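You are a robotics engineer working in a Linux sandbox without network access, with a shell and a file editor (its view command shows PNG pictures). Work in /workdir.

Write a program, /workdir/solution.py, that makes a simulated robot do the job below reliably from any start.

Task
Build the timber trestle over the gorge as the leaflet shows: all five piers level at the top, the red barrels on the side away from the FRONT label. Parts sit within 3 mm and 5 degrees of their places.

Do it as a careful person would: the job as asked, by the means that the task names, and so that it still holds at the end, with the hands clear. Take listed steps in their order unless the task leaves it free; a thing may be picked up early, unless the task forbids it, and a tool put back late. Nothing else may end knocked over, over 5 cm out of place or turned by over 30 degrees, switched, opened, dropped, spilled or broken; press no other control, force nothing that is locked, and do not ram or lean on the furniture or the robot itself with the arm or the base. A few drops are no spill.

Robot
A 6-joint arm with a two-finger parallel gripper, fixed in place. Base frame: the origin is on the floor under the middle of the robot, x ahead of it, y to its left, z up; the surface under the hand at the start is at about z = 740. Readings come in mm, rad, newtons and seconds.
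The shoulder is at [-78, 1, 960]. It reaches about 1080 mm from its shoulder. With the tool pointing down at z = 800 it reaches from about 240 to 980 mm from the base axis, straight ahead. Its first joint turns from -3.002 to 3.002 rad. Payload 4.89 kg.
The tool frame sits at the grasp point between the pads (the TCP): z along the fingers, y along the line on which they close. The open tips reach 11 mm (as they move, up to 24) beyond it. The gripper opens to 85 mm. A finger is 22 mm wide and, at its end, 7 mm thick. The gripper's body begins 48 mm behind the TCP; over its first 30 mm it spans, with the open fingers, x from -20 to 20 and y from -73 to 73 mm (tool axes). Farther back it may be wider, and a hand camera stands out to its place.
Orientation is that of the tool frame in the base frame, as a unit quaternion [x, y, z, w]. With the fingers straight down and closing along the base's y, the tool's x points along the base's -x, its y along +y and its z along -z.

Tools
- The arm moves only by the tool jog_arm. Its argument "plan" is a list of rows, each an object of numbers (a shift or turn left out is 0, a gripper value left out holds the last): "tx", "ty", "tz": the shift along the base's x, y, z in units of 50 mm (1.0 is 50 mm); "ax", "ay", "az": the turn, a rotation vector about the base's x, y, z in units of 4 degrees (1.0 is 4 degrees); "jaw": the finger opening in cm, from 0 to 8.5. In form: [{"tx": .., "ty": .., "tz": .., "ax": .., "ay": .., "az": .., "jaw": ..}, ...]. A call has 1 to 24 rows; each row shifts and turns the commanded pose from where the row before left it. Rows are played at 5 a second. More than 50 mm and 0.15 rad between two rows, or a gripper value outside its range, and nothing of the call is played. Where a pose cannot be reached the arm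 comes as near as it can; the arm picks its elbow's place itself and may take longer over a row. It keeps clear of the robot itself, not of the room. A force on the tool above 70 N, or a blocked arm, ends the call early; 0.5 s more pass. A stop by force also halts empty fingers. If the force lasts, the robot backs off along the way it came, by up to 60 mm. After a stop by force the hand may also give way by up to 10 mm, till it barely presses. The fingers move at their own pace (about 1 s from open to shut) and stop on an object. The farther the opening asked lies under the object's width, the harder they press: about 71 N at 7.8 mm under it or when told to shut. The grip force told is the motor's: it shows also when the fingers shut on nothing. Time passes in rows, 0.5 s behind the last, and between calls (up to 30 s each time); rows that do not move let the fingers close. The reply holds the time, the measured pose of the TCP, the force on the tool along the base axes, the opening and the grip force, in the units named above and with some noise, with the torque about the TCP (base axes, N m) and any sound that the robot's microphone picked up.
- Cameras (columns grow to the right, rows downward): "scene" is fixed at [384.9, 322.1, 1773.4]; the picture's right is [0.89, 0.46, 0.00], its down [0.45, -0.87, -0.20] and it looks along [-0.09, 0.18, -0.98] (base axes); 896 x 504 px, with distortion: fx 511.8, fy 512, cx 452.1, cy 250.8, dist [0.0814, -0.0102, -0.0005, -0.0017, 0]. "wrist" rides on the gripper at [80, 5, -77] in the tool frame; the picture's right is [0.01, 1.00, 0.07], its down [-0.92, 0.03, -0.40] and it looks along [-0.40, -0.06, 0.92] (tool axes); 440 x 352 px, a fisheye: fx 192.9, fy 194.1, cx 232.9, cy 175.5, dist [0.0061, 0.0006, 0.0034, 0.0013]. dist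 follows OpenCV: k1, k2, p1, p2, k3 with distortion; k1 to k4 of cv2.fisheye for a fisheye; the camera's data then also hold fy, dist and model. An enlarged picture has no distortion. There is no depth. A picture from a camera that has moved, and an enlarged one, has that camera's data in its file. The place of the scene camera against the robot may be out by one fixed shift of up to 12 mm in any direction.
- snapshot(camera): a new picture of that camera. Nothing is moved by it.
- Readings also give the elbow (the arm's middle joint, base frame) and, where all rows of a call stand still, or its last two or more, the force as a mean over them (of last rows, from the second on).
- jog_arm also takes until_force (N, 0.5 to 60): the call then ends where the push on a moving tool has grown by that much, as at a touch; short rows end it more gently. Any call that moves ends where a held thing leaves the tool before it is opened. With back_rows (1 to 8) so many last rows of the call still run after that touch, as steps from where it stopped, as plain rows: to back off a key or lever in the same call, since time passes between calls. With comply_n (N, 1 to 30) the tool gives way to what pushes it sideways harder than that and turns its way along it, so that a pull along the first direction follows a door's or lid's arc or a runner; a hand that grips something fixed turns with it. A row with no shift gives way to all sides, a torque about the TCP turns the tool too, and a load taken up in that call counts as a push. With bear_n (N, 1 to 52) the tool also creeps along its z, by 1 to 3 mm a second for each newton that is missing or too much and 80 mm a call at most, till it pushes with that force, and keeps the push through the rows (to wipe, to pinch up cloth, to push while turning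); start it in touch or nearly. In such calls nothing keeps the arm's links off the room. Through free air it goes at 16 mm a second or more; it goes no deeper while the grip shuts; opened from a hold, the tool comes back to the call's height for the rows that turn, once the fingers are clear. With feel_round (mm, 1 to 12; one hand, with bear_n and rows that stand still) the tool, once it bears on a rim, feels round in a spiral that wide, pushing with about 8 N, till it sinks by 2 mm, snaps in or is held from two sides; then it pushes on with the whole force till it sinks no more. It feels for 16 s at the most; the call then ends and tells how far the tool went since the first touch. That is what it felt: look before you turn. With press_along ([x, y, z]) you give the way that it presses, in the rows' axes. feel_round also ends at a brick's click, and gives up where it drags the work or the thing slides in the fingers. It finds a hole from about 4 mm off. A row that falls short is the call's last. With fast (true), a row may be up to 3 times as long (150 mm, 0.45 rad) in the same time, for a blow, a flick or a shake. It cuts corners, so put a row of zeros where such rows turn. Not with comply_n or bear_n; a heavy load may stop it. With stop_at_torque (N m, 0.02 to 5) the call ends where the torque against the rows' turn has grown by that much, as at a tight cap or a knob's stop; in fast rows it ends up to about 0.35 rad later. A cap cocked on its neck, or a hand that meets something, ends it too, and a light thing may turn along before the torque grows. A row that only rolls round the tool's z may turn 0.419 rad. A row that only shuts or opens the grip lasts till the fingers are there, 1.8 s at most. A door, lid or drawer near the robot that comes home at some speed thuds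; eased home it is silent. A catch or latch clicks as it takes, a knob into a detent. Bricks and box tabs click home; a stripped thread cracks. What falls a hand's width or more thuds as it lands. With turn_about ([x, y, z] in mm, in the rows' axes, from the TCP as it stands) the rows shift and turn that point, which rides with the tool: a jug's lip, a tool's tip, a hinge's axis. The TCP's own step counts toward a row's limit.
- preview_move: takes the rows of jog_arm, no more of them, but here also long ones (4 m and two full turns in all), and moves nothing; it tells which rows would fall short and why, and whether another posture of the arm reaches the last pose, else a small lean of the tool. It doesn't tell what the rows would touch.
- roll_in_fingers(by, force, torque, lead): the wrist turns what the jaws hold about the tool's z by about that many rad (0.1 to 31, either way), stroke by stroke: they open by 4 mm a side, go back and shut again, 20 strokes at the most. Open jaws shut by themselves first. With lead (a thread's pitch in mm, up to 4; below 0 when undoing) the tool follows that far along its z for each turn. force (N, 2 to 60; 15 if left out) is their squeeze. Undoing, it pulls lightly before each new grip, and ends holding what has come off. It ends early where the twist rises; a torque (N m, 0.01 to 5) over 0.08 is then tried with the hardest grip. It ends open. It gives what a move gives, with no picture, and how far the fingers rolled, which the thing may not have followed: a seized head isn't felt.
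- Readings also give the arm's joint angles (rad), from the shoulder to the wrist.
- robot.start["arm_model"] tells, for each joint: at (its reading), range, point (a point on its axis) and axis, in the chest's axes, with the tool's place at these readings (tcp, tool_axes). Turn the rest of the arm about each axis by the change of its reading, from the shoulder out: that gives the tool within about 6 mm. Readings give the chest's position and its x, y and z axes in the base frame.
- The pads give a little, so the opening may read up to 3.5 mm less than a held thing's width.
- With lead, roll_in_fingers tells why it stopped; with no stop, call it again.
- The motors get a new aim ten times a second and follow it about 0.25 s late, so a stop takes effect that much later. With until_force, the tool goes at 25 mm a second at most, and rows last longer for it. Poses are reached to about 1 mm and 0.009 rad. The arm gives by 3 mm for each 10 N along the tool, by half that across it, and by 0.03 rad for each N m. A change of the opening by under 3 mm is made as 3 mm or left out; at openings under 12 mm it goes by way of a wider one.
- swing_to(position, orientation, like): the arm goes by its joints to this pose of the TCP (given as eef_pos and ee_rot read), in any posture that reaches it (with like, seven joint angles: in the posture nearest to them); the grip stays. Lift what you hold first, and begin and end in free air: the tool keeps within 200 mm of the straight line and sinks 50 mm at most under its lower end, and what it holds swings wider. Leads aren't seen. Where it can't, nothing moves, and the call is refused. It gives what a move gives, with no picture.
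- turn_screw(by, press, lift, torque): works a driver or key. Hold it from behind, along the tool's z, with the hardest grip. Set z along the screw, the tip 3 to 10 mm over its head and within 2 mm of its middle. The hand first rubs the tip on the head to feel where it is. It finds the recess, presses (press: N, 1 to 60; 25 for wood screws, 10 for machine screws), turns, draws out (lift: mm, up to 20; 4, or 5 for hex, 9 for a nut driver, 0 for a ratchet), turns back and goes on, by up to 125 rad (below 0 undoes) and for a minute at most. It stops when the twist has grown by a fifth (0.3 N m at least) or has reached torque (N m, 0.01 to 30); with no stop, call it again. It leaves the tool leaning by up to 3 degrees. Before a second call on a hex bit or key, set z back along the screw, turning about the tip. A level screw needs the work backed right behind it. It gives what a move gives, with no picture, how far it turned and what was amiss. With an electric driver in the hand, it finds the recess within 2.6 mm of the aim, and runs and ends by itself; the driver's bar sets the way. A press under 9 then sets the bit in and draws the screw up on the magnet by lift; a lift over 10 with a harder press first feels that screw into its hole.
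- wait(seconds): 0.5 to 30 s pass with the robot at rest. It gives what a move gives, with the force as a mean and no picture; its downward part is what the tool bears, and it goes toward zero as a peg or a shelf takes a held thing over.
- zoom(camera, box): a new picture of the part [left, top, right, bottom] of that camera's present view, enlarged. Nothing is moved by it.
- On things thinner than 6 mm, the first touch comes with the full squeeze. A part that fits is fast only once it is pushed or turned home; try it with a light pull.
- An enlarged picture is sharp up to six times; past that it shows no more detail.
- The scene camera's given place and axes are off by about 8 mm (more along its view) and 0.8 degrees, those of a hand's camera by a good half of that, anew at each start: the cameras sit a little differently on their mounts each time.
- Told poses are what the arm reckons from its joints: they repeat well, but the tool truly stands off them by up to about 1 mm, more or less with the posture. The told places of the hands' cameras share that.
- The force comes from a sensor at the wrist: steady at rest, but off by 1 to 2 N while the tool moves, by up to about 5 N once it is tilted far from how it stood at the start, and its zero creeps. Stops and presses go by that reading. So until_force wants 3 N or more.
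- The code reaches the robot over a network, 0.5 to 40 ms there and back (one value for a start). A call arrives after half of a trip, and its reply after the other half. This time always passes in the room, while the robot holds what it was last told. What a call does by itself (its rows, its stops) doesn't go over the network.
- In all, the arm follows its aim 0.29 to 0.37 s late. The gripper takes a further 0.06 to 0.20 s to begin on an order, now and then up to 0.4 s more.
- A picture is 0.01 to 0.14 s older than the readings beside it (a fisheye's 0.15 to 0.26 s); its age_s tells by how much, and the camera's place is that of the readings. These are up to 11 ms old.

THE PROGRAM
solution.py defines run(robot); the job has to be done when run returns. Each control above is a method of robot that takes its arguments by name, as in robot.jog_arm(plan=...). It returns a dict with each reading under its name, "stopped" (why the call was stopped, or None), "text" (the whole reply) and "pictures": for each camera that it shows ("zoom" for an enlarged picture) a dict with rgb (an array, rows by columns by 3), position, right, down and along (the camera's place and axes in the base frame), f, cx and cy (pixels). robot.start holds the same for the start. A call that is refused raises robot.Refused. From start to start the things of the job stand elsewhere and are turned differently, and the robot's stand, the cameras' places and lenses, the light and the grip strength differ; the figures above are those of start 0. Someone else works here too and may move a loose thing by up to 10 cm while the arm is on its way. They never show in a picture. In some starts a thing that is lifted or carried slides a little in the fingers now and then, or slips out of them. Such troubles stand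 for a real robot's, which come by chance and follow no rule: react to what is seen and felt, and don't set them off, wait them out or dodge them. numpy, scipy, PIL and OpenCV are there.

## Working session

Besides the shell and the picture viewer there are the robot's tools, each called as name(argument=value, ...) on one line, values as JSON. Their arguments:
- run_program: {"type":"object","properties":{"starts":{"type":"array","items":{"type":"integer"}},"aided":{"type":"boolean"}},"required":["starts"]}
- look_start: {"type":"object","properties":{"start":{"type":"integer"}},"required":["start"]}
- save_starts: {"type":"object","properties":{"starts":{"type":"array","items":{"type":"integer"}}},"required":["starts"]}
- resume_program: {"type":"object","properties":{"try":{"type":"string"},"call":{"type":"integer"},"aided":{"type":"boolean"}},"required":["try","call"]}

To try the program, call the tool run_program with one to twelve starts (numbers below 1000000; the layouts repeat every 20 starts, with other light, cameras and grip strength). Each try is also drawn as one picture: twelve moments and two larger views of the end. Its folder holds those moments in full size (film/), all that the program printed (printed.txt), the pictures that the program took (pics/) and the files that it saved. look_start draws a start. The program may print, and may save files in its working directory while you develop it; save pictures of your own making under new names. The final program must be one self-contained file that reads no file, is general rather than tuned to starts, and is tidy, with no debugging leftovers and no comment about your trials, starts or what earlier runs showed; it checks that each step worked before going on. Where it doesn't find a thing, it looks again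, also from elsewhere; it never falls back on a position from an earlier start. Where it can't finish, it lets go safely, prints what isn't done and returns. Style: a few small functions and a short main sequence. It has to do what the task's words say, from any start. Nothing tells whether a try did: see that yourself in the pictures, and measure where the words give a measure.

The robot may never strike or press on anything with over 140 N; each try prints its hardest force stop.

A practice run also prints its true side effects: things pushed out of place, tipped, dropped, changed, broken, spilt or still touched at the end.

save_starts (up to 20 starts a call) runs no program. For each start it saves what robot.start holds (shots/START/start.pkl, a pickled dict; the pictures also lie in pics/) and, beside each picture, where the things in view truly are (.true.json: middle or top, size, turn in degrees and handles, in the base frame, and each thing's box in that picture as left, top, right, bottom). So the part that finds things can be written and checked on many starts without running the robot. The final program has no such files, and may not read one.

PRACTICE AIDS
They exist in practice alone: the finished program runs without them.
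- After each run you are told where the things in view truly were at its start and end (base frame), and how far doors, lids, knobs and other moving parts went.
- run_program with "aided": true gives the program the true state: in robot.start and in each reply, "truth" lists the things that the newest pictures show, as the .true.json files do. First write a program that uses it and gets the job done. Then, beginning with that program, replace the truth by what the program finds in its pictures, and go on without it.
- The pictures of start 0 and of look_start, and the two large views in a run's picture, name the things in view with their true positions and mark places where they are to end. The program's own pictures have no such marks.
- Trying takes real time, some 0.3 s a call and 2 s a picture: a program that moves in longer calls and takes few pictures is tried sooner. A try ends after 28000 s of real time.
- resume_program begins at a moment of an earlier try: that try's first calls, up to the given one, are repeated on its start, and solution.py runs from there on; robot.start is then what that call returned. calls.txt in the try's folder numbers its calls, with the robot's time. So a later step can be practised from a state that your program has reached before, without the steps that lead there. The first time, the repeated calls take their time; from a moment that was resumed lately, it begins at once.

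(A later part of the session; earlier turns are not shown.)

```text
truly, at the start (base frame, mm): shortest timber pier middle [731.0, 202.0, 776.0], turned 144.0 degrees; medium timber pier middle [259.0, 556.0, 790.0], turned -36.0 degrees; tallest timber pier middle [302.0, 517.0, 799.0], turned 144.0 degrees; tall timber pier middle [687.0, 241.0, 796.0], turned -36.0 degrees; short timber pier middle [208.0, 585.0, 781.0], turned 144.0 degrees; stone abutment middle [208.0, 401.0, 778.0], turned -170.0 degrees; long stringer middle [411.0, 539.0, 760.0], turned 143.0 degrees; track deck middle [88.0, 499.0, 759.0], turned -152.0 degrees; red water barrel middle [150.0, 448.0, 763.0], turned -50.0 degrees; stone abutment middle [446.0, 97.0, 758.0], turned 57.0 degrees; long stringer middle [419.0, 258.0, 760.0], turned 144.0 degrees; track deck middle [667.0, 132.0, 761.0], turned -14.0 degrees; red water barrel middle [603.0, 89.0, 763.0], turned -79.0 degrees
truly, at the end (base frame, mm): shortest timber pier middle [406.0, 441.0, 832.0], turned 144.0 degrees; medium timber pier middle [454.0, 414.0, 823.0], turned -36.0 degrees; tallest timber pier middle [493.0, 377.0, 808.0], turned 144.0 degrees; tall timber pier middle [540.0, 350.0, 817.0], turned -36.0 degrees; short timber pier middle [581.0, 313.0, 826.0], turned 144.0 degrees; stone abutment middle [362.0, 473.0, 841.0], turned 144.0 degrees; long stringer middle [485.0, 364.0, 855.0], turned 144.0 degrees; track deck middle [562.0, 328.0, 862.0], turned 144.0 degrees; red water barrel middle [477.0, 445.0, 861.0], turned -51.0 degrees; stone abutment middle [624.0, 281.0, 841.0], turned -36.0 degrees; long stringer middle [503.0, 389.0, 855.0], turned 144.0 degrees; track deck middle [426.0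, 427.0, 862.0], turned -36.0 degrees; red water barrel middle [563.0, 382.0, 861.0], turned -82.0 degrees
                                                                                                                                                                                                                                                                                                                                                                                                                                                                                                                                                                                                                                                                                                                                                                                                                                                                                                                                                                                                                                                                                                                                                                                                                                                                                                                                                                                                                                                                                                                                                                                                                                                                                                                                                                                                                                                                                                                                                                                                                                                                                                                                                                                                                                                                                                                                                                                     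                                                                                                                                                                                            BUILT 13 [] t 1073

start 99: the program ran to its end; ended at 778 s after 633 calls; force stops 0; side effects: none; picture: runs/045_start99/film.png
truly, at the start (base frame, mm): shortest timber pier middle [317.0, 800.0, 762.0], turned -165.0 degrees; medium timber pier middle [-244.0, 661.0, 776.0], turned 15.0 degrees; tallest timber pier middle [-187.0, 669.0, 785.0], turned -165.0 degrees; tall timber pier middle [260.0, 791.0, 782.0], turned 15.0 degrees; short timber pier middle [-311.0, 639.0, 768.0], turned -167.0 degrees; stone abutment middle [-344.0, 572.0, 756.0], turned -23.0 degrees; long stringer middle [66.0, 627.0, 747.0], turned -168.0 degrees; track deck middle [-205.0, 572.0, 748.0], turned 6.0 degrees; red water barrel middle [-234.0, 498.0, 750.0], turned 57.0 degrees; stone abutment middle [195.0, 577.0, 764.0], turned -78.0 degrees; long stringer middle [57.0, 591.0, 747.0], turned -166.0 degrees; track deck middle [345.0, 708.0, 748.0], turned 28.0 degrees; red water barrel middle [348.0, 644.0, 750.0], turned 57.0 degrees; plaster gorge middle [37.0, 727.0, 776.0], turned 15.0 degrees; trestle kit board middle [51.0, 672.0, 741.0], turned 15.0 degrees
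truly, at the end (base frame, mm): shortest timber pier middle [-65.0, 701.0, 817.0], turned -165.0 degrees; medium timber pier middle [-16.0, 721.0, 809.0], turned 15.0 degrees; tallest timber pier middle [37.0, 728.0, 795.0], turned -166.0 degrees; tall timber pier middle [87.0, 747.0, 803.0], turned 14.0 degrees; short timber pier middle [140.0, 754.0, 812.0], turned -165.0 degrees; stone abutment middle [191.0, 767.0, 827.0], turned 14.0 degrees; long stringer middle [42.0, 713.0, 840.0], turned 14.0 degrees; track deck middle [117.0, 749.0, 847.0], turned -166.0 degrees; red water barrel middle [-25.0, 758.0, 846.0], turned 59.0 degrees; stone abutment middle [-116.0, 688.0, 827.0], turned -165.0 degrees; track deck middle [-42.0, 707.0, 847.0], turned 15.0 degrees; red water barrel middle [78.0, 785.0, 846.0], turned 58.0 degrees
                                                                                                                                                                                                                                                                                                                                                                                                                                                                                                                                                                                                                                                                                                                                                                                                                                                                                                                                                                                                                                                                                                                                                                                                                                                                                                                                                                                                                                                                                                                                                                                                               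                                                                                                                                                                                                                                                                                                                                                                                                                                                                                                                                                                                                                                                                                                                                                                                                                                                                                                                         BUILT 13 ['short pier: it is not where it was @267'] t 1074
```

```bash
cd /workdir && ls && cat build.sh && cat lg.sh && ls runs 2>/dev/null | tail -20; ls -d */ | head -50
```

```text
P.pkl
P2.pkl
P3.pkl
P4.pkl
base.py
body.py
build.sh
collect.py
cr2.py
crop.py
data
dev.py
e1.py
e2.py
e3.py
e4.py
e5.py
e6.py
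e7.py
e8.py
ed.py
g1.py
g2.py
g3.py
g3lib.py
g4.py
g5.py
geo.py
lg.sh
lh.sh
mont.py
o1.txt
o2.txt
o3.txt
o4.txt
opt.sh
pics
res.py
runs
shots
show.py
sn.py
solution.py
src
src_011
src_014
src_016
src_021
src_036
src_039
src_040
start0
t1.py
t10.py
t11.py
t12.py
t13.py
t14.py
t15.py
t16.py
t17.py
t18.py
t19.py
t2.py
t20.py
t21.py
t22.py
t23.py
t24.py
t25.py
t26.py
t27.py
t28.py
t29.py
t3.py
t30.py
t31.py
t32.py
t33.py
t34.py
t35.py
t36.py
t37.py
t38.py
t39.py
t4.py
t40.py
t41.py
t42.py
t43.py
t44.py
t45.py
t46.py
t5.py
t6.py
t7.py
t8.py
t9.py
v
#!/bin/bash
cd /workdir
if [ "$1" = final ]; then cat src/[1-9]*.py | grep -v '#DEV' > solution.py; else cat src/[0-9]*.py > solution.py; fi
python3 -c "import ast;ast.parse(open('solution.py').read())" && wc -l solution.py
#!/bin/bash
# lg.sh run 'from-regex' nlines
awk "/$2/{f=1} f" runs/$1/printed.txt | grep -v '\] gorge' | head -${3:-20} | tr -s ' ' | cut -c1-${4:-130}
040_start82
040_start88
040_start89
040_start92
041_start65
042_start65
043_start65
044_start65
045_start65
045_start68
045_start76
045_start81
045_start83
045_start84
045_start85
045_start86
045_start87
045_start90
045_start98
045_start99
data/
pics/
runs/
shots/
src/
src_011/
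src_014/
src_016/
src_021/
src_036/
src_039/
src_040/
start0/
v/
```

```bash
cd /workdir && cat src/7_work.py src/8_main.py
```

```text
# ---------------------------------------------------------------- handling

IN_PLACE = (2.2, 3.5)    # mm, degrees
LANE_Y = -135


def crossing(room, opening, start, goal, load):
    """Poses above start and goal, as low as may be, with a free way between them."""
    for height in np.arange(0, 420, 10) + min(start[2, 3], goal[2, 3]):
        ends = [within_reach(shift(z=max(height - pose[2, 3], 0)) @ pose) for pose in (start, goal)]
        if all(room.hand_gap(pose, opening, 12, load) > 12 for pose in path(*ends, step=20.)):
            break
    return ends


def travel(arm, room, goal, load=NO_LOAD):
    """Goes up, across and down to the goal. A load goes along the front of the gorge, not over what is built."""
    kit, poses, stages = room.site.kit, [arm.aim], [goal]
    (x0, y0, z0), (x1, y1, z1) = apply(inv(kit), [arm.aim[:3, 3], goal[:3, 3]])
    if len(load) and abs(x1 - x0) > 45:
        stages = [shift(*kit[:3, :3] @ (0, min(LANE_Y - y, 0), min(z0 - z, 0))) @ pose
                  for pose, y, z in ((arm.aim, y0, z0), (goal, y1, z1))] + stages
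    for stage in stages:
        poses += crossing(room, arm.opening, poses[-1], stage, load)
    if len(load): dev_drop(arm, room.site, poses)  #DEV
    arm.go(*poses, goal, step=25. if len(load) else 35.)


def go_beside(arm, room, tool, aside, up, load=NO_LOAD):
    """Goes to a free place above a tool pose and along its closing line, counted towards the front."""
    side = np.sign((apply(room.site.kit, (0, -300, 0)) - tool[:3, 3]) @ tool[:3, 1] + .01)
    pose = within_reach(shift(z=up) @ tool @ shift(y=aside * side))
    travel(arm, room, within_reach(shift(z=max(15 - room.hand_gap(pose, arm.opening, 12, load), 0)) @ pose), load)


def track_place(arm, site, place):
    """Measures what a place lies on: the gorge around it or, for a barrel, the pier's platform."""
    if place in site.carriers:
        below, offset = site.carriers[place]
        base, reach, spread = site.built[below], 22, (1, 1, .3, .2, .7, .3)
    else:
        base, reach, spread = site.gorge, place.kind.solid.radius + 60, (2, 2, .5, .01, .01, .5)
    near = norm((base.points - place.middle) * (1, 1, base is not site.gorge), axis=1) < reach
    views = arm.look(base.points[near], span=1., margin=.03)
    seen = site.measure(base, views, spread, base.pose)
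    note('gorge', views, site, base.pose, seen, 'n%d score %.2f off %s %.2f' % (len(views), seen.score, (apply(seen.pose @ inv(base.pose), place.middle) - place.middle).round(1), yaw_of(seen.pose @ inv(base.pose))))  #DEV
    if seen.score < seen.kind.least:
        raise Trouble(f'the {base.kind.name} is not where it was')
    if base is site.gorge:
        site.follow_gorge(seen.pose)
    else:
        place.pose = seen.pose @ offset


def inspect(arm, site, part, tool):
    """Measures a part from two places above a tool pose; a long one from two above each end."""
    room, views, tool = Room(site), [], upright(tool)
    along = apply(inv(tool), part.points)[:, 0]
    near, far = tool @ shift(max(along.max() - 100, 0)), tool @ shift(along.min() - 30)
    for end, aside, up in ((far, -45, 60), (far, 50, 70), (near, 55, 75), (near, -40, 55))[2 * (np.ptp(along) < 250):]:
        go_beside(arm, room, end, aside, up)
        views += arm.look(part.points[abs(apply(inv(end), part.points)[:, 0] - 60) < 150])
    seen = site.among_mimics(part, site.measure(part, views, (3, 3, 2, 2, 2, 3)), views, (1.5, 1, .6, .4, .3, .3))
    seen = site.at_rest(part, seen, views)
    note('inspect', views, site, part.pose, seen, 'n%d score %.2f moved %s' % (len(views), seen.score, seen.miss(part).round(1)))  #DEV
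    if not site.convinces(seen) or seen.colour_share(views, site.bodies(part)) < .35:
        site.loose.remove(part)
        site.doubted.append(seen)
        raise Trouble('it is not where it was')
    part.pose, part.kind.tint = seen.pose, np.median(seen.tints(views, site.bodies(part)), 0)


def vantage_points(arm, room, part):
    """For each of four sides of a part, the free tool pose from which the camera sees most of it."""
    spots, screens = part.flesh[:80], room.site.bodies(part)
    length = max(part.pose[:3, :3].T * np.ptp(part.kind.solid.corners, axis=0)[:, None] * (1, 1, 0), key=norm)
    hands = [turn(z=yaw_of(room.site.kit) + yaw) @ turn(y=lean) @ DOWN for yaw in (90, 45, 135, 0, 180) for lean in (0, 25, -25)]
    for side in np.arctan2(length[1], length[0]) + np.radians((45, 120, 225, 300)):
        eyes = [part.middle + along * length + (90 * np.cos(side), 90 * np.sin(side), z)
                for z in (125, 160, 195) for along in (0, -.3, .3)]
        tools = [shift(*eye - (hand @ arm.mount)[:3, 3]) @ hand for eye, hand in product(eyes, hands)]
        tools = [tool for tool in tools if min(posture(tool)[2:]) > 8 and room.hand_gap(tool, arm.opening, 12) > 15]
        shares = [arm.would_see(tool, spots, screens).mean() for tool in tools]
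        if max(shares, default=0) > .15:
            yield tools[np.argmax(np.array(shares) > .9 * max(shares))]


def tell_sides(arm, site, part):
    """Looks at a part from all around to tell which way up it lies."""
    room, views = Room(site), []
    arm.jaws(0)
    for tool in vantage_points(arm, room, part):
        travel(arm, room, tool)
        views += arm.look(part.points[arm.would_see(tool, part.points, site.bodies(part))], span=.7)
    before = part.pose  #DEV
    part.pose = site.right_way_up(part, views).pose
    note('sides', views, site, before, part, '-> %.0f' % tilt_of(part.pose))  #DEV


def size_up(arm, site, part, place):
    """Looks at a part closely, and gives the plan for it."""
    room = Room(site, part)
    if part.kind.flips and not site.surely_upright(part):
        tell_sides(arm, site, part)
    for _ in range(3):
        move = plan(room, part, place)
        if not move.grasp:
            inspect(arm, site, part, station(site.kit, *apply(inv(site.kit), part.middle), 90, 0))
            if (move := plan(room, part, place)).grasp is None:
                raise Trouble('the hand cannot get at it')
        part.pose, tool = move.start.pose, move.start.pose @ move.grasp.pose
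        print('  plan: width %.1f cost %.1f at %s lean %.0f -> %.0f, to place %s' % (move.grasp.width, move.grasp.cost, apply(move.grasp.pose, (0, 0, tip_reach(move.grasp.width))).round(), tilt_of(tool @ DOWN), tilt_of(move.seat.pose @ move.grasp.pose @ DOWN), move.seat.miss(place).round()))  #DEV
        arm.jaws(move.grasp.width + jaw_room(room, tool, move.grasp))
        with site.trying(tool):
            inspect(arm, site, part, tool)
        if (part.miss(move.start) < (2.5, 4)).all():
            return move
    raise Trouble('it could not be measured')


def pick_up(arm, site, part, grasp):
    tool = part.pose @ grasp.pose
    with site.trying(tool):
        travel(arm, Room(site), tool @ shift(z=-34))
        arm.home_in(tool @ shift(z=-28))
        if arm.move(tool, step=5., until_force=12) and norm((arm.tool - tool)[:3, 3]) > 2.5:
            raise Trouble('the fingers met something')
        arm.grip(grasp.width, part.kind.force)
        print('  width %.1f of %.1f, force %.0f' % (arm.opening, grasp.width, arm.reading['finger_force']))  #DEV
        if not arm.holds(grasp.width):
            raise Trouble('the fingers did not shut on it')
    off = inv(tool) @ arm.tool
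    grasp.pose = grasp.pose @ shift(off[0, 3], 0, off[2, 3]) @ turn(y=turn_of(off)[1])


def slid_part(site, part, grasp, views):
    """The best match of a held part among the ways it can slide between the pads; short and downward ones are likelier."""
    tips = part.pose @ grasp.pose @ shift(z=tip_reach(grasp.width) - 7)

    def likelihood(match):
        sideways = norm((match.pose @ inv(part.pose) @ tips - tips)[:2, 3])
        return match.score - .02 * np.log1p(match.miss(part).sum() / 2) - .012 * max(sideways - 2, 0)

    def best(bases, slides, spread, blurs):
        return max((site.match(part, views, spread, blurs, tips, tips @ shift(x, 0, z) @ turn(y=angle) @ inv(tips) @ base.pose)
                    for base, (x, z, angle) in product(bases, slides)), key=likelihood)

    drops = np.arange(-4, max(.85 * grasp.bite(part.kind), 9), 4)
    rough = best([part], grid((-6, 0, 6), drops, (-16, -8, 0, 8, 16)), (3, .2, 2, .2, 4, .2), (2, 1.2, .7, .4))
    return best([part, rough], grid((-1.5, 0, 1.5), (-1.5, 0, 1.5), (-1, 0, 1)), (1.5, .4, 1.5, .5, 1, .4), (.8, .5, .3, .3))


def measure_grasp(arm, site, part, grasp):
    """Sees how the part sits in the fingers."""
    part.pose = arm.tool @ inv(grasp.pose)
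    views = arm.look(apply(arm.tool, grasp.load(part.kind)), span=.55, margin=.06)
    t = time.process_time()  #DEV
    seen = slid_part(site, part, grasp, views)
    note('held', views, site, arm.tool @ inv(grasp.pose), seen, 'n%d %.0fs score %.2f slid %s %s' % (len(views), time.process_time() - t, seen.score, (inv(arm.tool) @ seen.pose - inv(grasp.pose))[:3, 3].round(1), turn_of(inv(arm.tool) @ seen.pose @ grasp.pose).round(1)))  #DEV
    if seen.score < .35:
        raise Trouble('it has slid off the pads')
    part.pose, grasp.pose = seen.pose, inv(seen.pose) @ arm.tool


def let_go(arm, room, grasp):
    """Takes the pressure off, opens, and rises."""
    arm.go(arm.tool)
    arm.jaws(grasp.width + max(jaw_room(room, arm.tool, grasp), 5))
    arm.go(arm.aim @ shift(z=-30), step=10.)


def withdraw(arm, site):
    """Lowers what is still held until it rests on something, opens a little and backs out."""
    if arm.loaded:
        arm.move(shift(z=site.kit[2, 3] + 12 - arm.aim[2, 3]) @ arm.aim, step=5., until_force=6)
    arm.jaws(arm.opening + (16 if arm.loaded else 8))
    arm.move(within_reach(arm.aim @ shift(z=-30)), step=10.)


def set_down(arm, site, part, grasp, seat):
    """Carries the held part to a seat, lowers it until it sits there, and lets go."""
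    room, depth, in_bridge = Room(site, part), part.kind.depth, seat in site.places
    for aside, *nudge in ((27, 0, 0), (38, 0, 0), (32, 1.6, 0), (27, -1.6, 0), (38, 0, 1.2), (32, 0, -1.2)):
        arm.go(shift(z=30) @ arm.aim, step=10.)
        go_beside(arm, room, seat.pose @ grasp.pose, aside, depth + 16, grasp.load(part.kind))
        if grasp.square:
            measure_grasp(arm, site, part, grasp)
        if in_bridge:
            track_place(arm, site, seat)
        closing = (seat.pose @ grasp.pose)[:3, 1]
        tool = shift(*np.dot(nudge, [np.cross(closing, Z), closing])) @ seat.pose @ grasp.pose
        if in_bridge and min(*posture(tool)[2:], room.hand_gap(tool, grasp.width, 0) - 2) < -4:
            raise Trouble('it has slid so that the hand cannot seat it')
        travel(arm, room, shift(z=depth + 16) @ tool, grasp.load(part.kind))
        arm.home_in(shift(z=depth + 5) @ tool)
        print('  hover: off', (arm.tool - tool)[:2, 3].round(1), end='')  #DEV
        stop = arm.move(shift(z=-3) @ tool, step=2., until_force=9)
        print('  down: off', (arm.tool - tool)[:3, 3].round(1), turn_of(arm.tool @ inv(tool)).round(1), arm.reading['force'], str(stop)[15:30])  #DEV
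        if not arm.holds(grasp.width):
            raise Trouble('it slipped out of the fingers')
        if arm.tool[2, 3] < tool[2, 3] + 3.6 or not in_bridge:
            part.pose = seat.pose
            return let_go(arm, room, grasp)
    raise Trouble('it does not go into its seat')


def put_aside(arm, site, part, grasp, origin):
    """Puts the held part down on a free spot, or else where it came from."""
    room = Room(site, part)
    stops = (stop for stop in room.stops(part.kind) if tilt_of(stop.pose @ grasp.pose @ DOWN) < 66
             and jaw_room(room, stop.pose @ grasp.pose, grasp))
    set_down(arm, site, part, grasp, next(stops, origin))


def empty_hand(arm, site, part, grasp):
    """A small part that has left the pads may lie higher up on the fingers, so they open low over a free spot."""
    room = Room(site, part)
    x, y, _ = apply(inv(site.kit), next(room.stops(part.kind), part).middle)
    travel(arm, room, station(site.kit, x, y, 55, 90, 0))
    arm.move(shift(z=-28) @ arm.aim, step=5., until_force=6)
    arm.jaws(grasp.width + 3)


def bring(arm, site, part, grasp, seat):
    """Moves a part to a seat. One that is down in it already, but askew, is only pushed straight."""
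    origin = replace(part)
    pick_up(arm, site, part, grasp)
    if (part.miss(seat) < (8, 8)).all() and abs(part.middle - seat.middle)[2] < 1.5:
        arm.move(seat.pose @ grasp.pose, step=1., until_force=9)
        part.pose = arm.tool @ inv(grasp.pose)
        return let_go(arm, Room(site, part), grasp)
    try:
        set_down(arm, site, part, grasp, seat)
    except Trouble:
        print('  !! at %s' % (apply(inv(site.kit), arm.tool[:3, 3]).round()), arm.opening, arm.reading['finger_force'], arm.reading.get('sound'))  #DEV
        if arm.loaded:
            site.failures.append(seat.pose @ grasp.pose)
            put_aside(arm, site, part, grasp, origin)
        raise
    finally:
        site.left_at = apply(arm.tool @ inv(grasp.pose), part.kind.solid.middle)
        if not arm.loaded and arm.opening < grasp.width and part.kind.solid.radius < 15:
            empty_hand(arm, site, part, grasp)


def advance(arm, site, part, place):
    """Brings a part to a place or a step nearer, and sees where it is then."""
    move = size_up(arm, site, part, place)
    if (part.miss(move.seat) > IN_PLACE).any():
        bring(arm, site, part, move.grasp, move.seat)
        part.pose = move.rest.pose @ inv(move.seat.pose) @ part.pose
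        inspect(arm, site, part, move.seat.pose @ move.grasp.pose)
    if move.seat is place and place not in site.carriers:
        track_place(arm, site, place)
    print('  miss', part.miss(place).round(1))  #DEV
    if (part.miss(place) < IN_PLACE).all():
        site.loose.remove(part)
        site.built[place] = part


def part_for(site, place):
    """The loose part for a place: one that lies free, if possible on the gorge already, and is easy to take."""
    def rank(part):
        room, away = Room(site, part), (abs(apply(inv(site.gorge.pose), part.middle)[:2]) > (200, 65)).any()
        return room.covers(part), away, easiest(room, part, place, square=True).effort, part.miss(place)[0]

    parts = [part for part in site.loose if part.kind is place.kind]
    if not parts:
        raise Trouble('it was not found')
    return min(parts, key=rank)


def fill(arm, site, place):
    """Advances a part for this place, after putting aside what is in the way."""
    part = part_for(site, place)
    if other := part.miss(place)[0] > 8 and hindrance(site, part):
        print('  hindered by', other.kind.name)  #DEV
        site.loosen(other)
        advance(arm, site, other, replace(next(own for own in site.places if own.kind is other.kind)))
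    advance(arm, site, part, place)


# ---------------------------------------------------------------- taking stock

def tumbles(kind):
    """Poses on z = 0 that tip a part in all clearly different ways."""
    corners, kept = kind.solid.corners - kind.solid.middle, []
    for rest in (*kind.rests, *(turn(*tip) for tip in sorted(grid(*[range(-180, 180, 6)] * 2), key=norm))):
        heights = np.array([apply(rest @ twin, corners)[:, 2] for twin in kind.twins])
        if not kept or abs(heights[:, None] - kept).max(2).min() > min(18, kind.solid.radius / 2):
            kept.append(heights[0])
            yield kind.lying(rest)


def tumbled_parts(site, kind, stations, spot):
    """Parts of this kind that might lie in any way on top of other things near a spot in the kit's frame."""
    def best(parts, slack, count):
        gaps = ((part, room.gaps(part.points, 1)) for part in by_score(parts))
        return islice((part for part, gap in gaps
                       if gap.min() < slack and np.median(gap) > -slack and part.colour_share(views) > .35), count)

    room, views, reach = Room(site), sum(stations, []), 140 + kind.solid.radius
    edges = EdgeMap(stations, site.kit, spot[:2] - reach, np.minimum(spot[:2] + reach, (np.inf, 130)), 2.5,
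                    lambda view: view.unexplained(site.bodies()) * kind.near_colour(view))
    rests = [shift(z=level) @ rest for rest, level in product(tumbles(kind), range(0, 115, 16))]
    found = [Part(kind, pose, score) for rest in rests if apply(rest, kind.solid.corners)[:, 2].max() < 170
             for score, pose in edges.search(kind.solid, rest, (0, 360), 3)]
    rough = [site.match(part, views, (5, 5, 8, 12, 12, 6), (4, 3, 2, 1.2)) for part in best(found, 14, 30)]
    LOG.append((found, rough))  #DEV
    return list(best([site.match(part, views) for part in best(rough, 8, 8)], 4, 3))


def look_closer(arm, site, spot):
    """Pictures from four stations around a spot in the kit's frame."""
    stations, area = [], spot * (1, 1, 0) + grid(range(-160, 161, 20), range(-160, 161, 20), (0, 60))
    for x, y, lean in ((-80, -10, 0), (-70, 130, -15), (80, 120, -15), (70, 0, 0)):
        arm.go(station(site.kit, spot[0] + x, min(spot[1] + y, 90), 260, 90, lean))
        stations.append(arm.look(apply(site.kit, area), span=.7, margin=.05))
    return stations


def refind_gorge(arm, site, views):
    seen = site.measure(site.gorge, views, (4, 4, .3, .01, .01, 1))
    print('  gorge in survey %.2f' % seen.score, seen.miss(site.gorge).round(1))  #DEV
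    if seen.score < seen.kind.least:
        pose, _, score = measure_gorge(arm, site.gorge.pose)
        seen = Part(seen.kind, pose, score)
    if seen.score < seen.kind.least:
        raise Trouble('the gorge was not found')
    site.follow_gorge(seen.pose)


def take_stock(arm, site):
    """Looks over the whole table for the gorge and all parts."""
    arm.move(within_reach(shift(z=max(site.kit[2, 3] + 250 - arm.aim[2, 3], 0)) @ arm.aim))
    stations = survey(arm, site.kit, site.surveys)
    site.surveys += 1
    note('survey', sum(stations, []), site, None, None, '', sizes=[len(s) for s in stations])  #DEV
    refind_gorge(arm, site, sum(stations, []))
    site.check_built(sum(stations, []))
    likely, close, found = site.recall(sum(stations, [])), [], []
    if site.missing() and site.left_at is not None:
        spot = apply(inv(site.kit), site.left_at)
        close = look_closer(arm, site, spot)
        note('close', sum(close, []), site, None, None, str(spot.round()), sizes=[len(s) for s in close], spot=spot)  #DEV
    for kind in sorted(site.missing(), key=lambda kind: -len(kind.solid.edges)):
        tumbled = tumbled_parts(site, kind, close, spot) if close else []
        found += site.lying_parts(kind, stations) + tumbled
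        site.accept([part for part in likely + found if part.kind is kind], sum(stations + close, []))
    site.accept(found, sum(stations + close, []), margin=-.07, colour=.75)
    site.laid_out = site.laid_out or list(map(replace, site.loose))
    if OPT.get('sides'): site.laid_out = []  #DEV
    print('missing', [k.name for k in site.missing()], [(p.kind.name, apply(inv(site.kit), p.middle).round().tolist(), round(tilt_of(p.pose)), round(float(p.score), 2)) for p in site.loose if p not in likely])  #DEV


# ---------------------------------------------------------------- the job

TRIES_PER_PLACE = 12


def attempt(step, arm, site, *more):
    """Whether a step worked out. If not, the hand gets clear."""
    try:
        step(arm, site, *more)
        return True
    except Trouble as trouble:
        print(f'Trouble: {trouble}')
        TROUBLES.append('%s: %s @%d' % (more[0].kind.name if more else 'stock', str(trouble)[:45], arm.calls))  #DEV
        withdraw(arm, site)
        return False


def build(arm, site):
    """Fills the places in the leaflet's order. Takes stock first, after any trouble and at the end."""
    tries, all_known = Counter(), False
    while all_known or any(attempt(take_stock, arm, site) for _ in range(3)):
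        empty = site.empty()
        if not empty:
            return
        tries[empty[0]] += 1
        if tries[empty[0]] > OPT.get('tries', 99): raise Trouble('gave up')  #DEV
        if tries[empty[0]] > TRIES_PER_PLACE:
            raise Trouble(f'the {empty[0].kind.name} could not be placed')
        print(f'Next: the {empty[0].kind.name}')
        print('  call', arm.calls, 't %.0f' % (time.time() - T0)); STEP[:] = [site.places.index(empty[0])]  #DEV
        all_known = attempt(fill, arm, site, empty[0]) and bool(site.empty())
    raise Trouble('the table could not be looked over')


def run(robot):
    arm, site = Arm(robot), None
    dev_start(robot)  #DEV
    try:
        site = Site(*find_kit(arm))
        build(arm, site)
        print('The trestle is built.')
    except Trouble as trouble:
        undone = [place.kind.name for place in site.empty()] if site else ['all parts']
        print(f'Stopped, as {trouble}. Not placed: {", ".join(undone) or "nothing"}.')
    arm.move(within_reach(shift(z=150) @ arm.aim))
    print(' ' * 2500, 'BUILT', len(site.built), TROUBLES, 't %.0f' % (time.time() - T0))  #DEV
```

```bash
cd /workdir && grep -n -i 'barrel' runs/045_start84/printed.txt | tr -s ' ' | cut -c1-170 | tail -60
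```

```text
13:missing [] [('deck', [-270.0, -110.0, 7.0], 0, 0.65), ('deck', [393.0, -5.0, 5.0], 5, 0.6), ('stringer', [222.0, -214.0, 3.0], 12, 0.63), ('stringer', [90.0, -86.0, 6.
148:Next: the barrel
162:missing [] [('barrel', [-314.0, -189.0, 9.0], 0, 0.87)]
163:Next: the barrel
174:Next: the barrel
184:missing [] [('barrel', [79.0, -142.0, 7.0], 91, 0.7)]
185:Next: the barrel
200:Next: the barrel
215: BUILT 13 ['barrel: it has slid so that the hand cannot seat it @508', 'barrel: stopped in row 11: the held thing left the to @611'] t 1156
```

```bash
cd /workdir && sed -n 146,215p runs/045_start84/printed.txt | tr -s ' ' | cut -c1-170
```

```text
 [56] gorge n2 score 0.73 off [-0. 0.2 0. ] 0.06
 miss [0.5 0.1]
Next: the barrel
 call 479 t 856
 plan: width 13.6 cost 0.0 at [ 0. -0. 3.] lean 0 -> 0, to place [0. 0.]
 [57] inspect n2 score 0.86 moved [0.6 0.1]
 width 13.6 of 13.6, force 16
 [58] held n1 1s score 0.38 slid [-9.1 0.1 -7.4] [ 0.1 -6.8 0. ]
 [59] gorge n1 score 0.67 off [0.6 0.5 0. ] -0.01
 !! at [-27. 46. 164.] 13.6 20.1 None
 [60] held n1 1s score 0.48 slid [-9.1 -0.2 -5.3] [ 0. 5.4 -0. ]
 hover: off [0.2 0.2] down: off [-0.1 0.4 9.5] [-0.1 -0.1 -0.1] [0.1, 0.7, 0.5] 5: the force on
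Trouble: it has slid so that the hand cannot seat it
 [61] survey 
 gorge in survey 0.60 [0.3 0.1]
 [62] close [-314. -173. 48.]
missing [] [('barrel', [-314.0, -189.0, 9.0], 0, 0.87)]
Next: the barrel
 call 561 t 950
 t0 0.87 +3.5/4 t180 0.70 -3.5/4 [63] sides -> 0
 plan: width 13.6 cost 0.0 at [ 0. -0. 3.] lean 0 -> 0, to place [0. 0.]
 [64] inspect n2 score 0.88 moved [0.4 0. ]
 width 13.2 of 13.6, force 17
 [65] held n1 1s score 0.61 slid [0.1 0.1 0.7] [ 0. -0. 0.]
 [66] gorge n1 score 0.68 off [0.7 0.7 0. ] -0.00
 hover: off [0.3 0.3] down: off [ 0.4 0.5 -0.3] [ 0.1 0.1 -0.1] [0.4, 0.2, 5.1] 
 [67] inspect n2 score 0.78 moved [0.5 0.5]
 miss [0.5 0.5]
Next: the barrel
 call 597 t 997
 plan: width 13.6 cost 0.0 at [ 0. -0. 3.] lean 0 -> 0, to place [0. 0.]
 [68] inspect n2 score 0.85 moved [0.4 0.1]
 width 13.6 of 13.6, force 17
 !! at [ 49. -136. 58.] 10.8 0.1 None
Trouble: stopped in row 11: the held thing left the tool; the commanded pose is now the measured one
 [69] survey 
 gorge in survey 0.61 [0.2 0.1]
 [70] close [ 49. -136. 39.]
missing [] [('barrel', [79.0, -142.0, 7.0], 91, 0.7)]
Next: the barrel
 call 664 t 1050
 settle 2.8 -> 2.7 []
 t90 0.59 -1.0/1 t90 0.63 +2.9/3 [71] sides -> 90
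 plan: width 13.6 cost 6.5 at [0. 4. 4.] lean 40 -> 30, to place [239. 20.]
 settle 2.7 -> 2.7 []
 settle 2.4 -> 2.4 []
 [72] inspect n2 score 0.75 moved [0.8 0.3]
 settle 2.3 -> 2.3 []
 settle 2.1 -> 2.1 []
 width 13.2 of 13.6, force 16
 [73] held n1 1s score 0.65 slid [ 0.3 0. -0.4] [-0. -2.6 -0. ]
 hover: off [0.2 0. ] down: off [0.6 0.3 1.1] [-0. 0.1 -0.2] [0.1, 0.0, 0.0] 9: the force on
 [74] inspect n2 score 0.83 moved [2.8 0. ]
 miss [236.9 0. ]
Next: the barrel
 call 707 t 1109
 t0 0.79 +3.7/4 t180 0.63 -3.7/4 [75] sides -> 0
 plan: width 13.6 cost 0.0 at [ 0. -0. 3.] lean 0 -> 0, to place [0. 0.]
 [76] inspect n2 score 0.84 moved [0.4 0. ]
 width 13.6 of 13.6, force 17
 [77] held n1 1s score 0.63 slid [-0.1 0.2 0.1] [ 0. -0.1 -0. ]
 [78] gorge n1 score 0.68 off [0. 0.8 0.1] -0.01
 hover: off [-0. 0.2] down: off [0.4 0.6 0. ] [ 0.3 -0. -0.2] [0.7, 0.2, 5.5] 
 [79] inspect n2 score 0.76 moved [0.6 1. ]
 miss [0.6 1. ]
 [80] survey 
 gorge in survey 0.61 [0.2 0.1]
missing [] []
The trestle is built.
 BUILT 13 ['barrel: it has slid so that the hand cannot seat it @508', 'barrel: stopped in row 11: the held thing left the to @611'] t 1156
```

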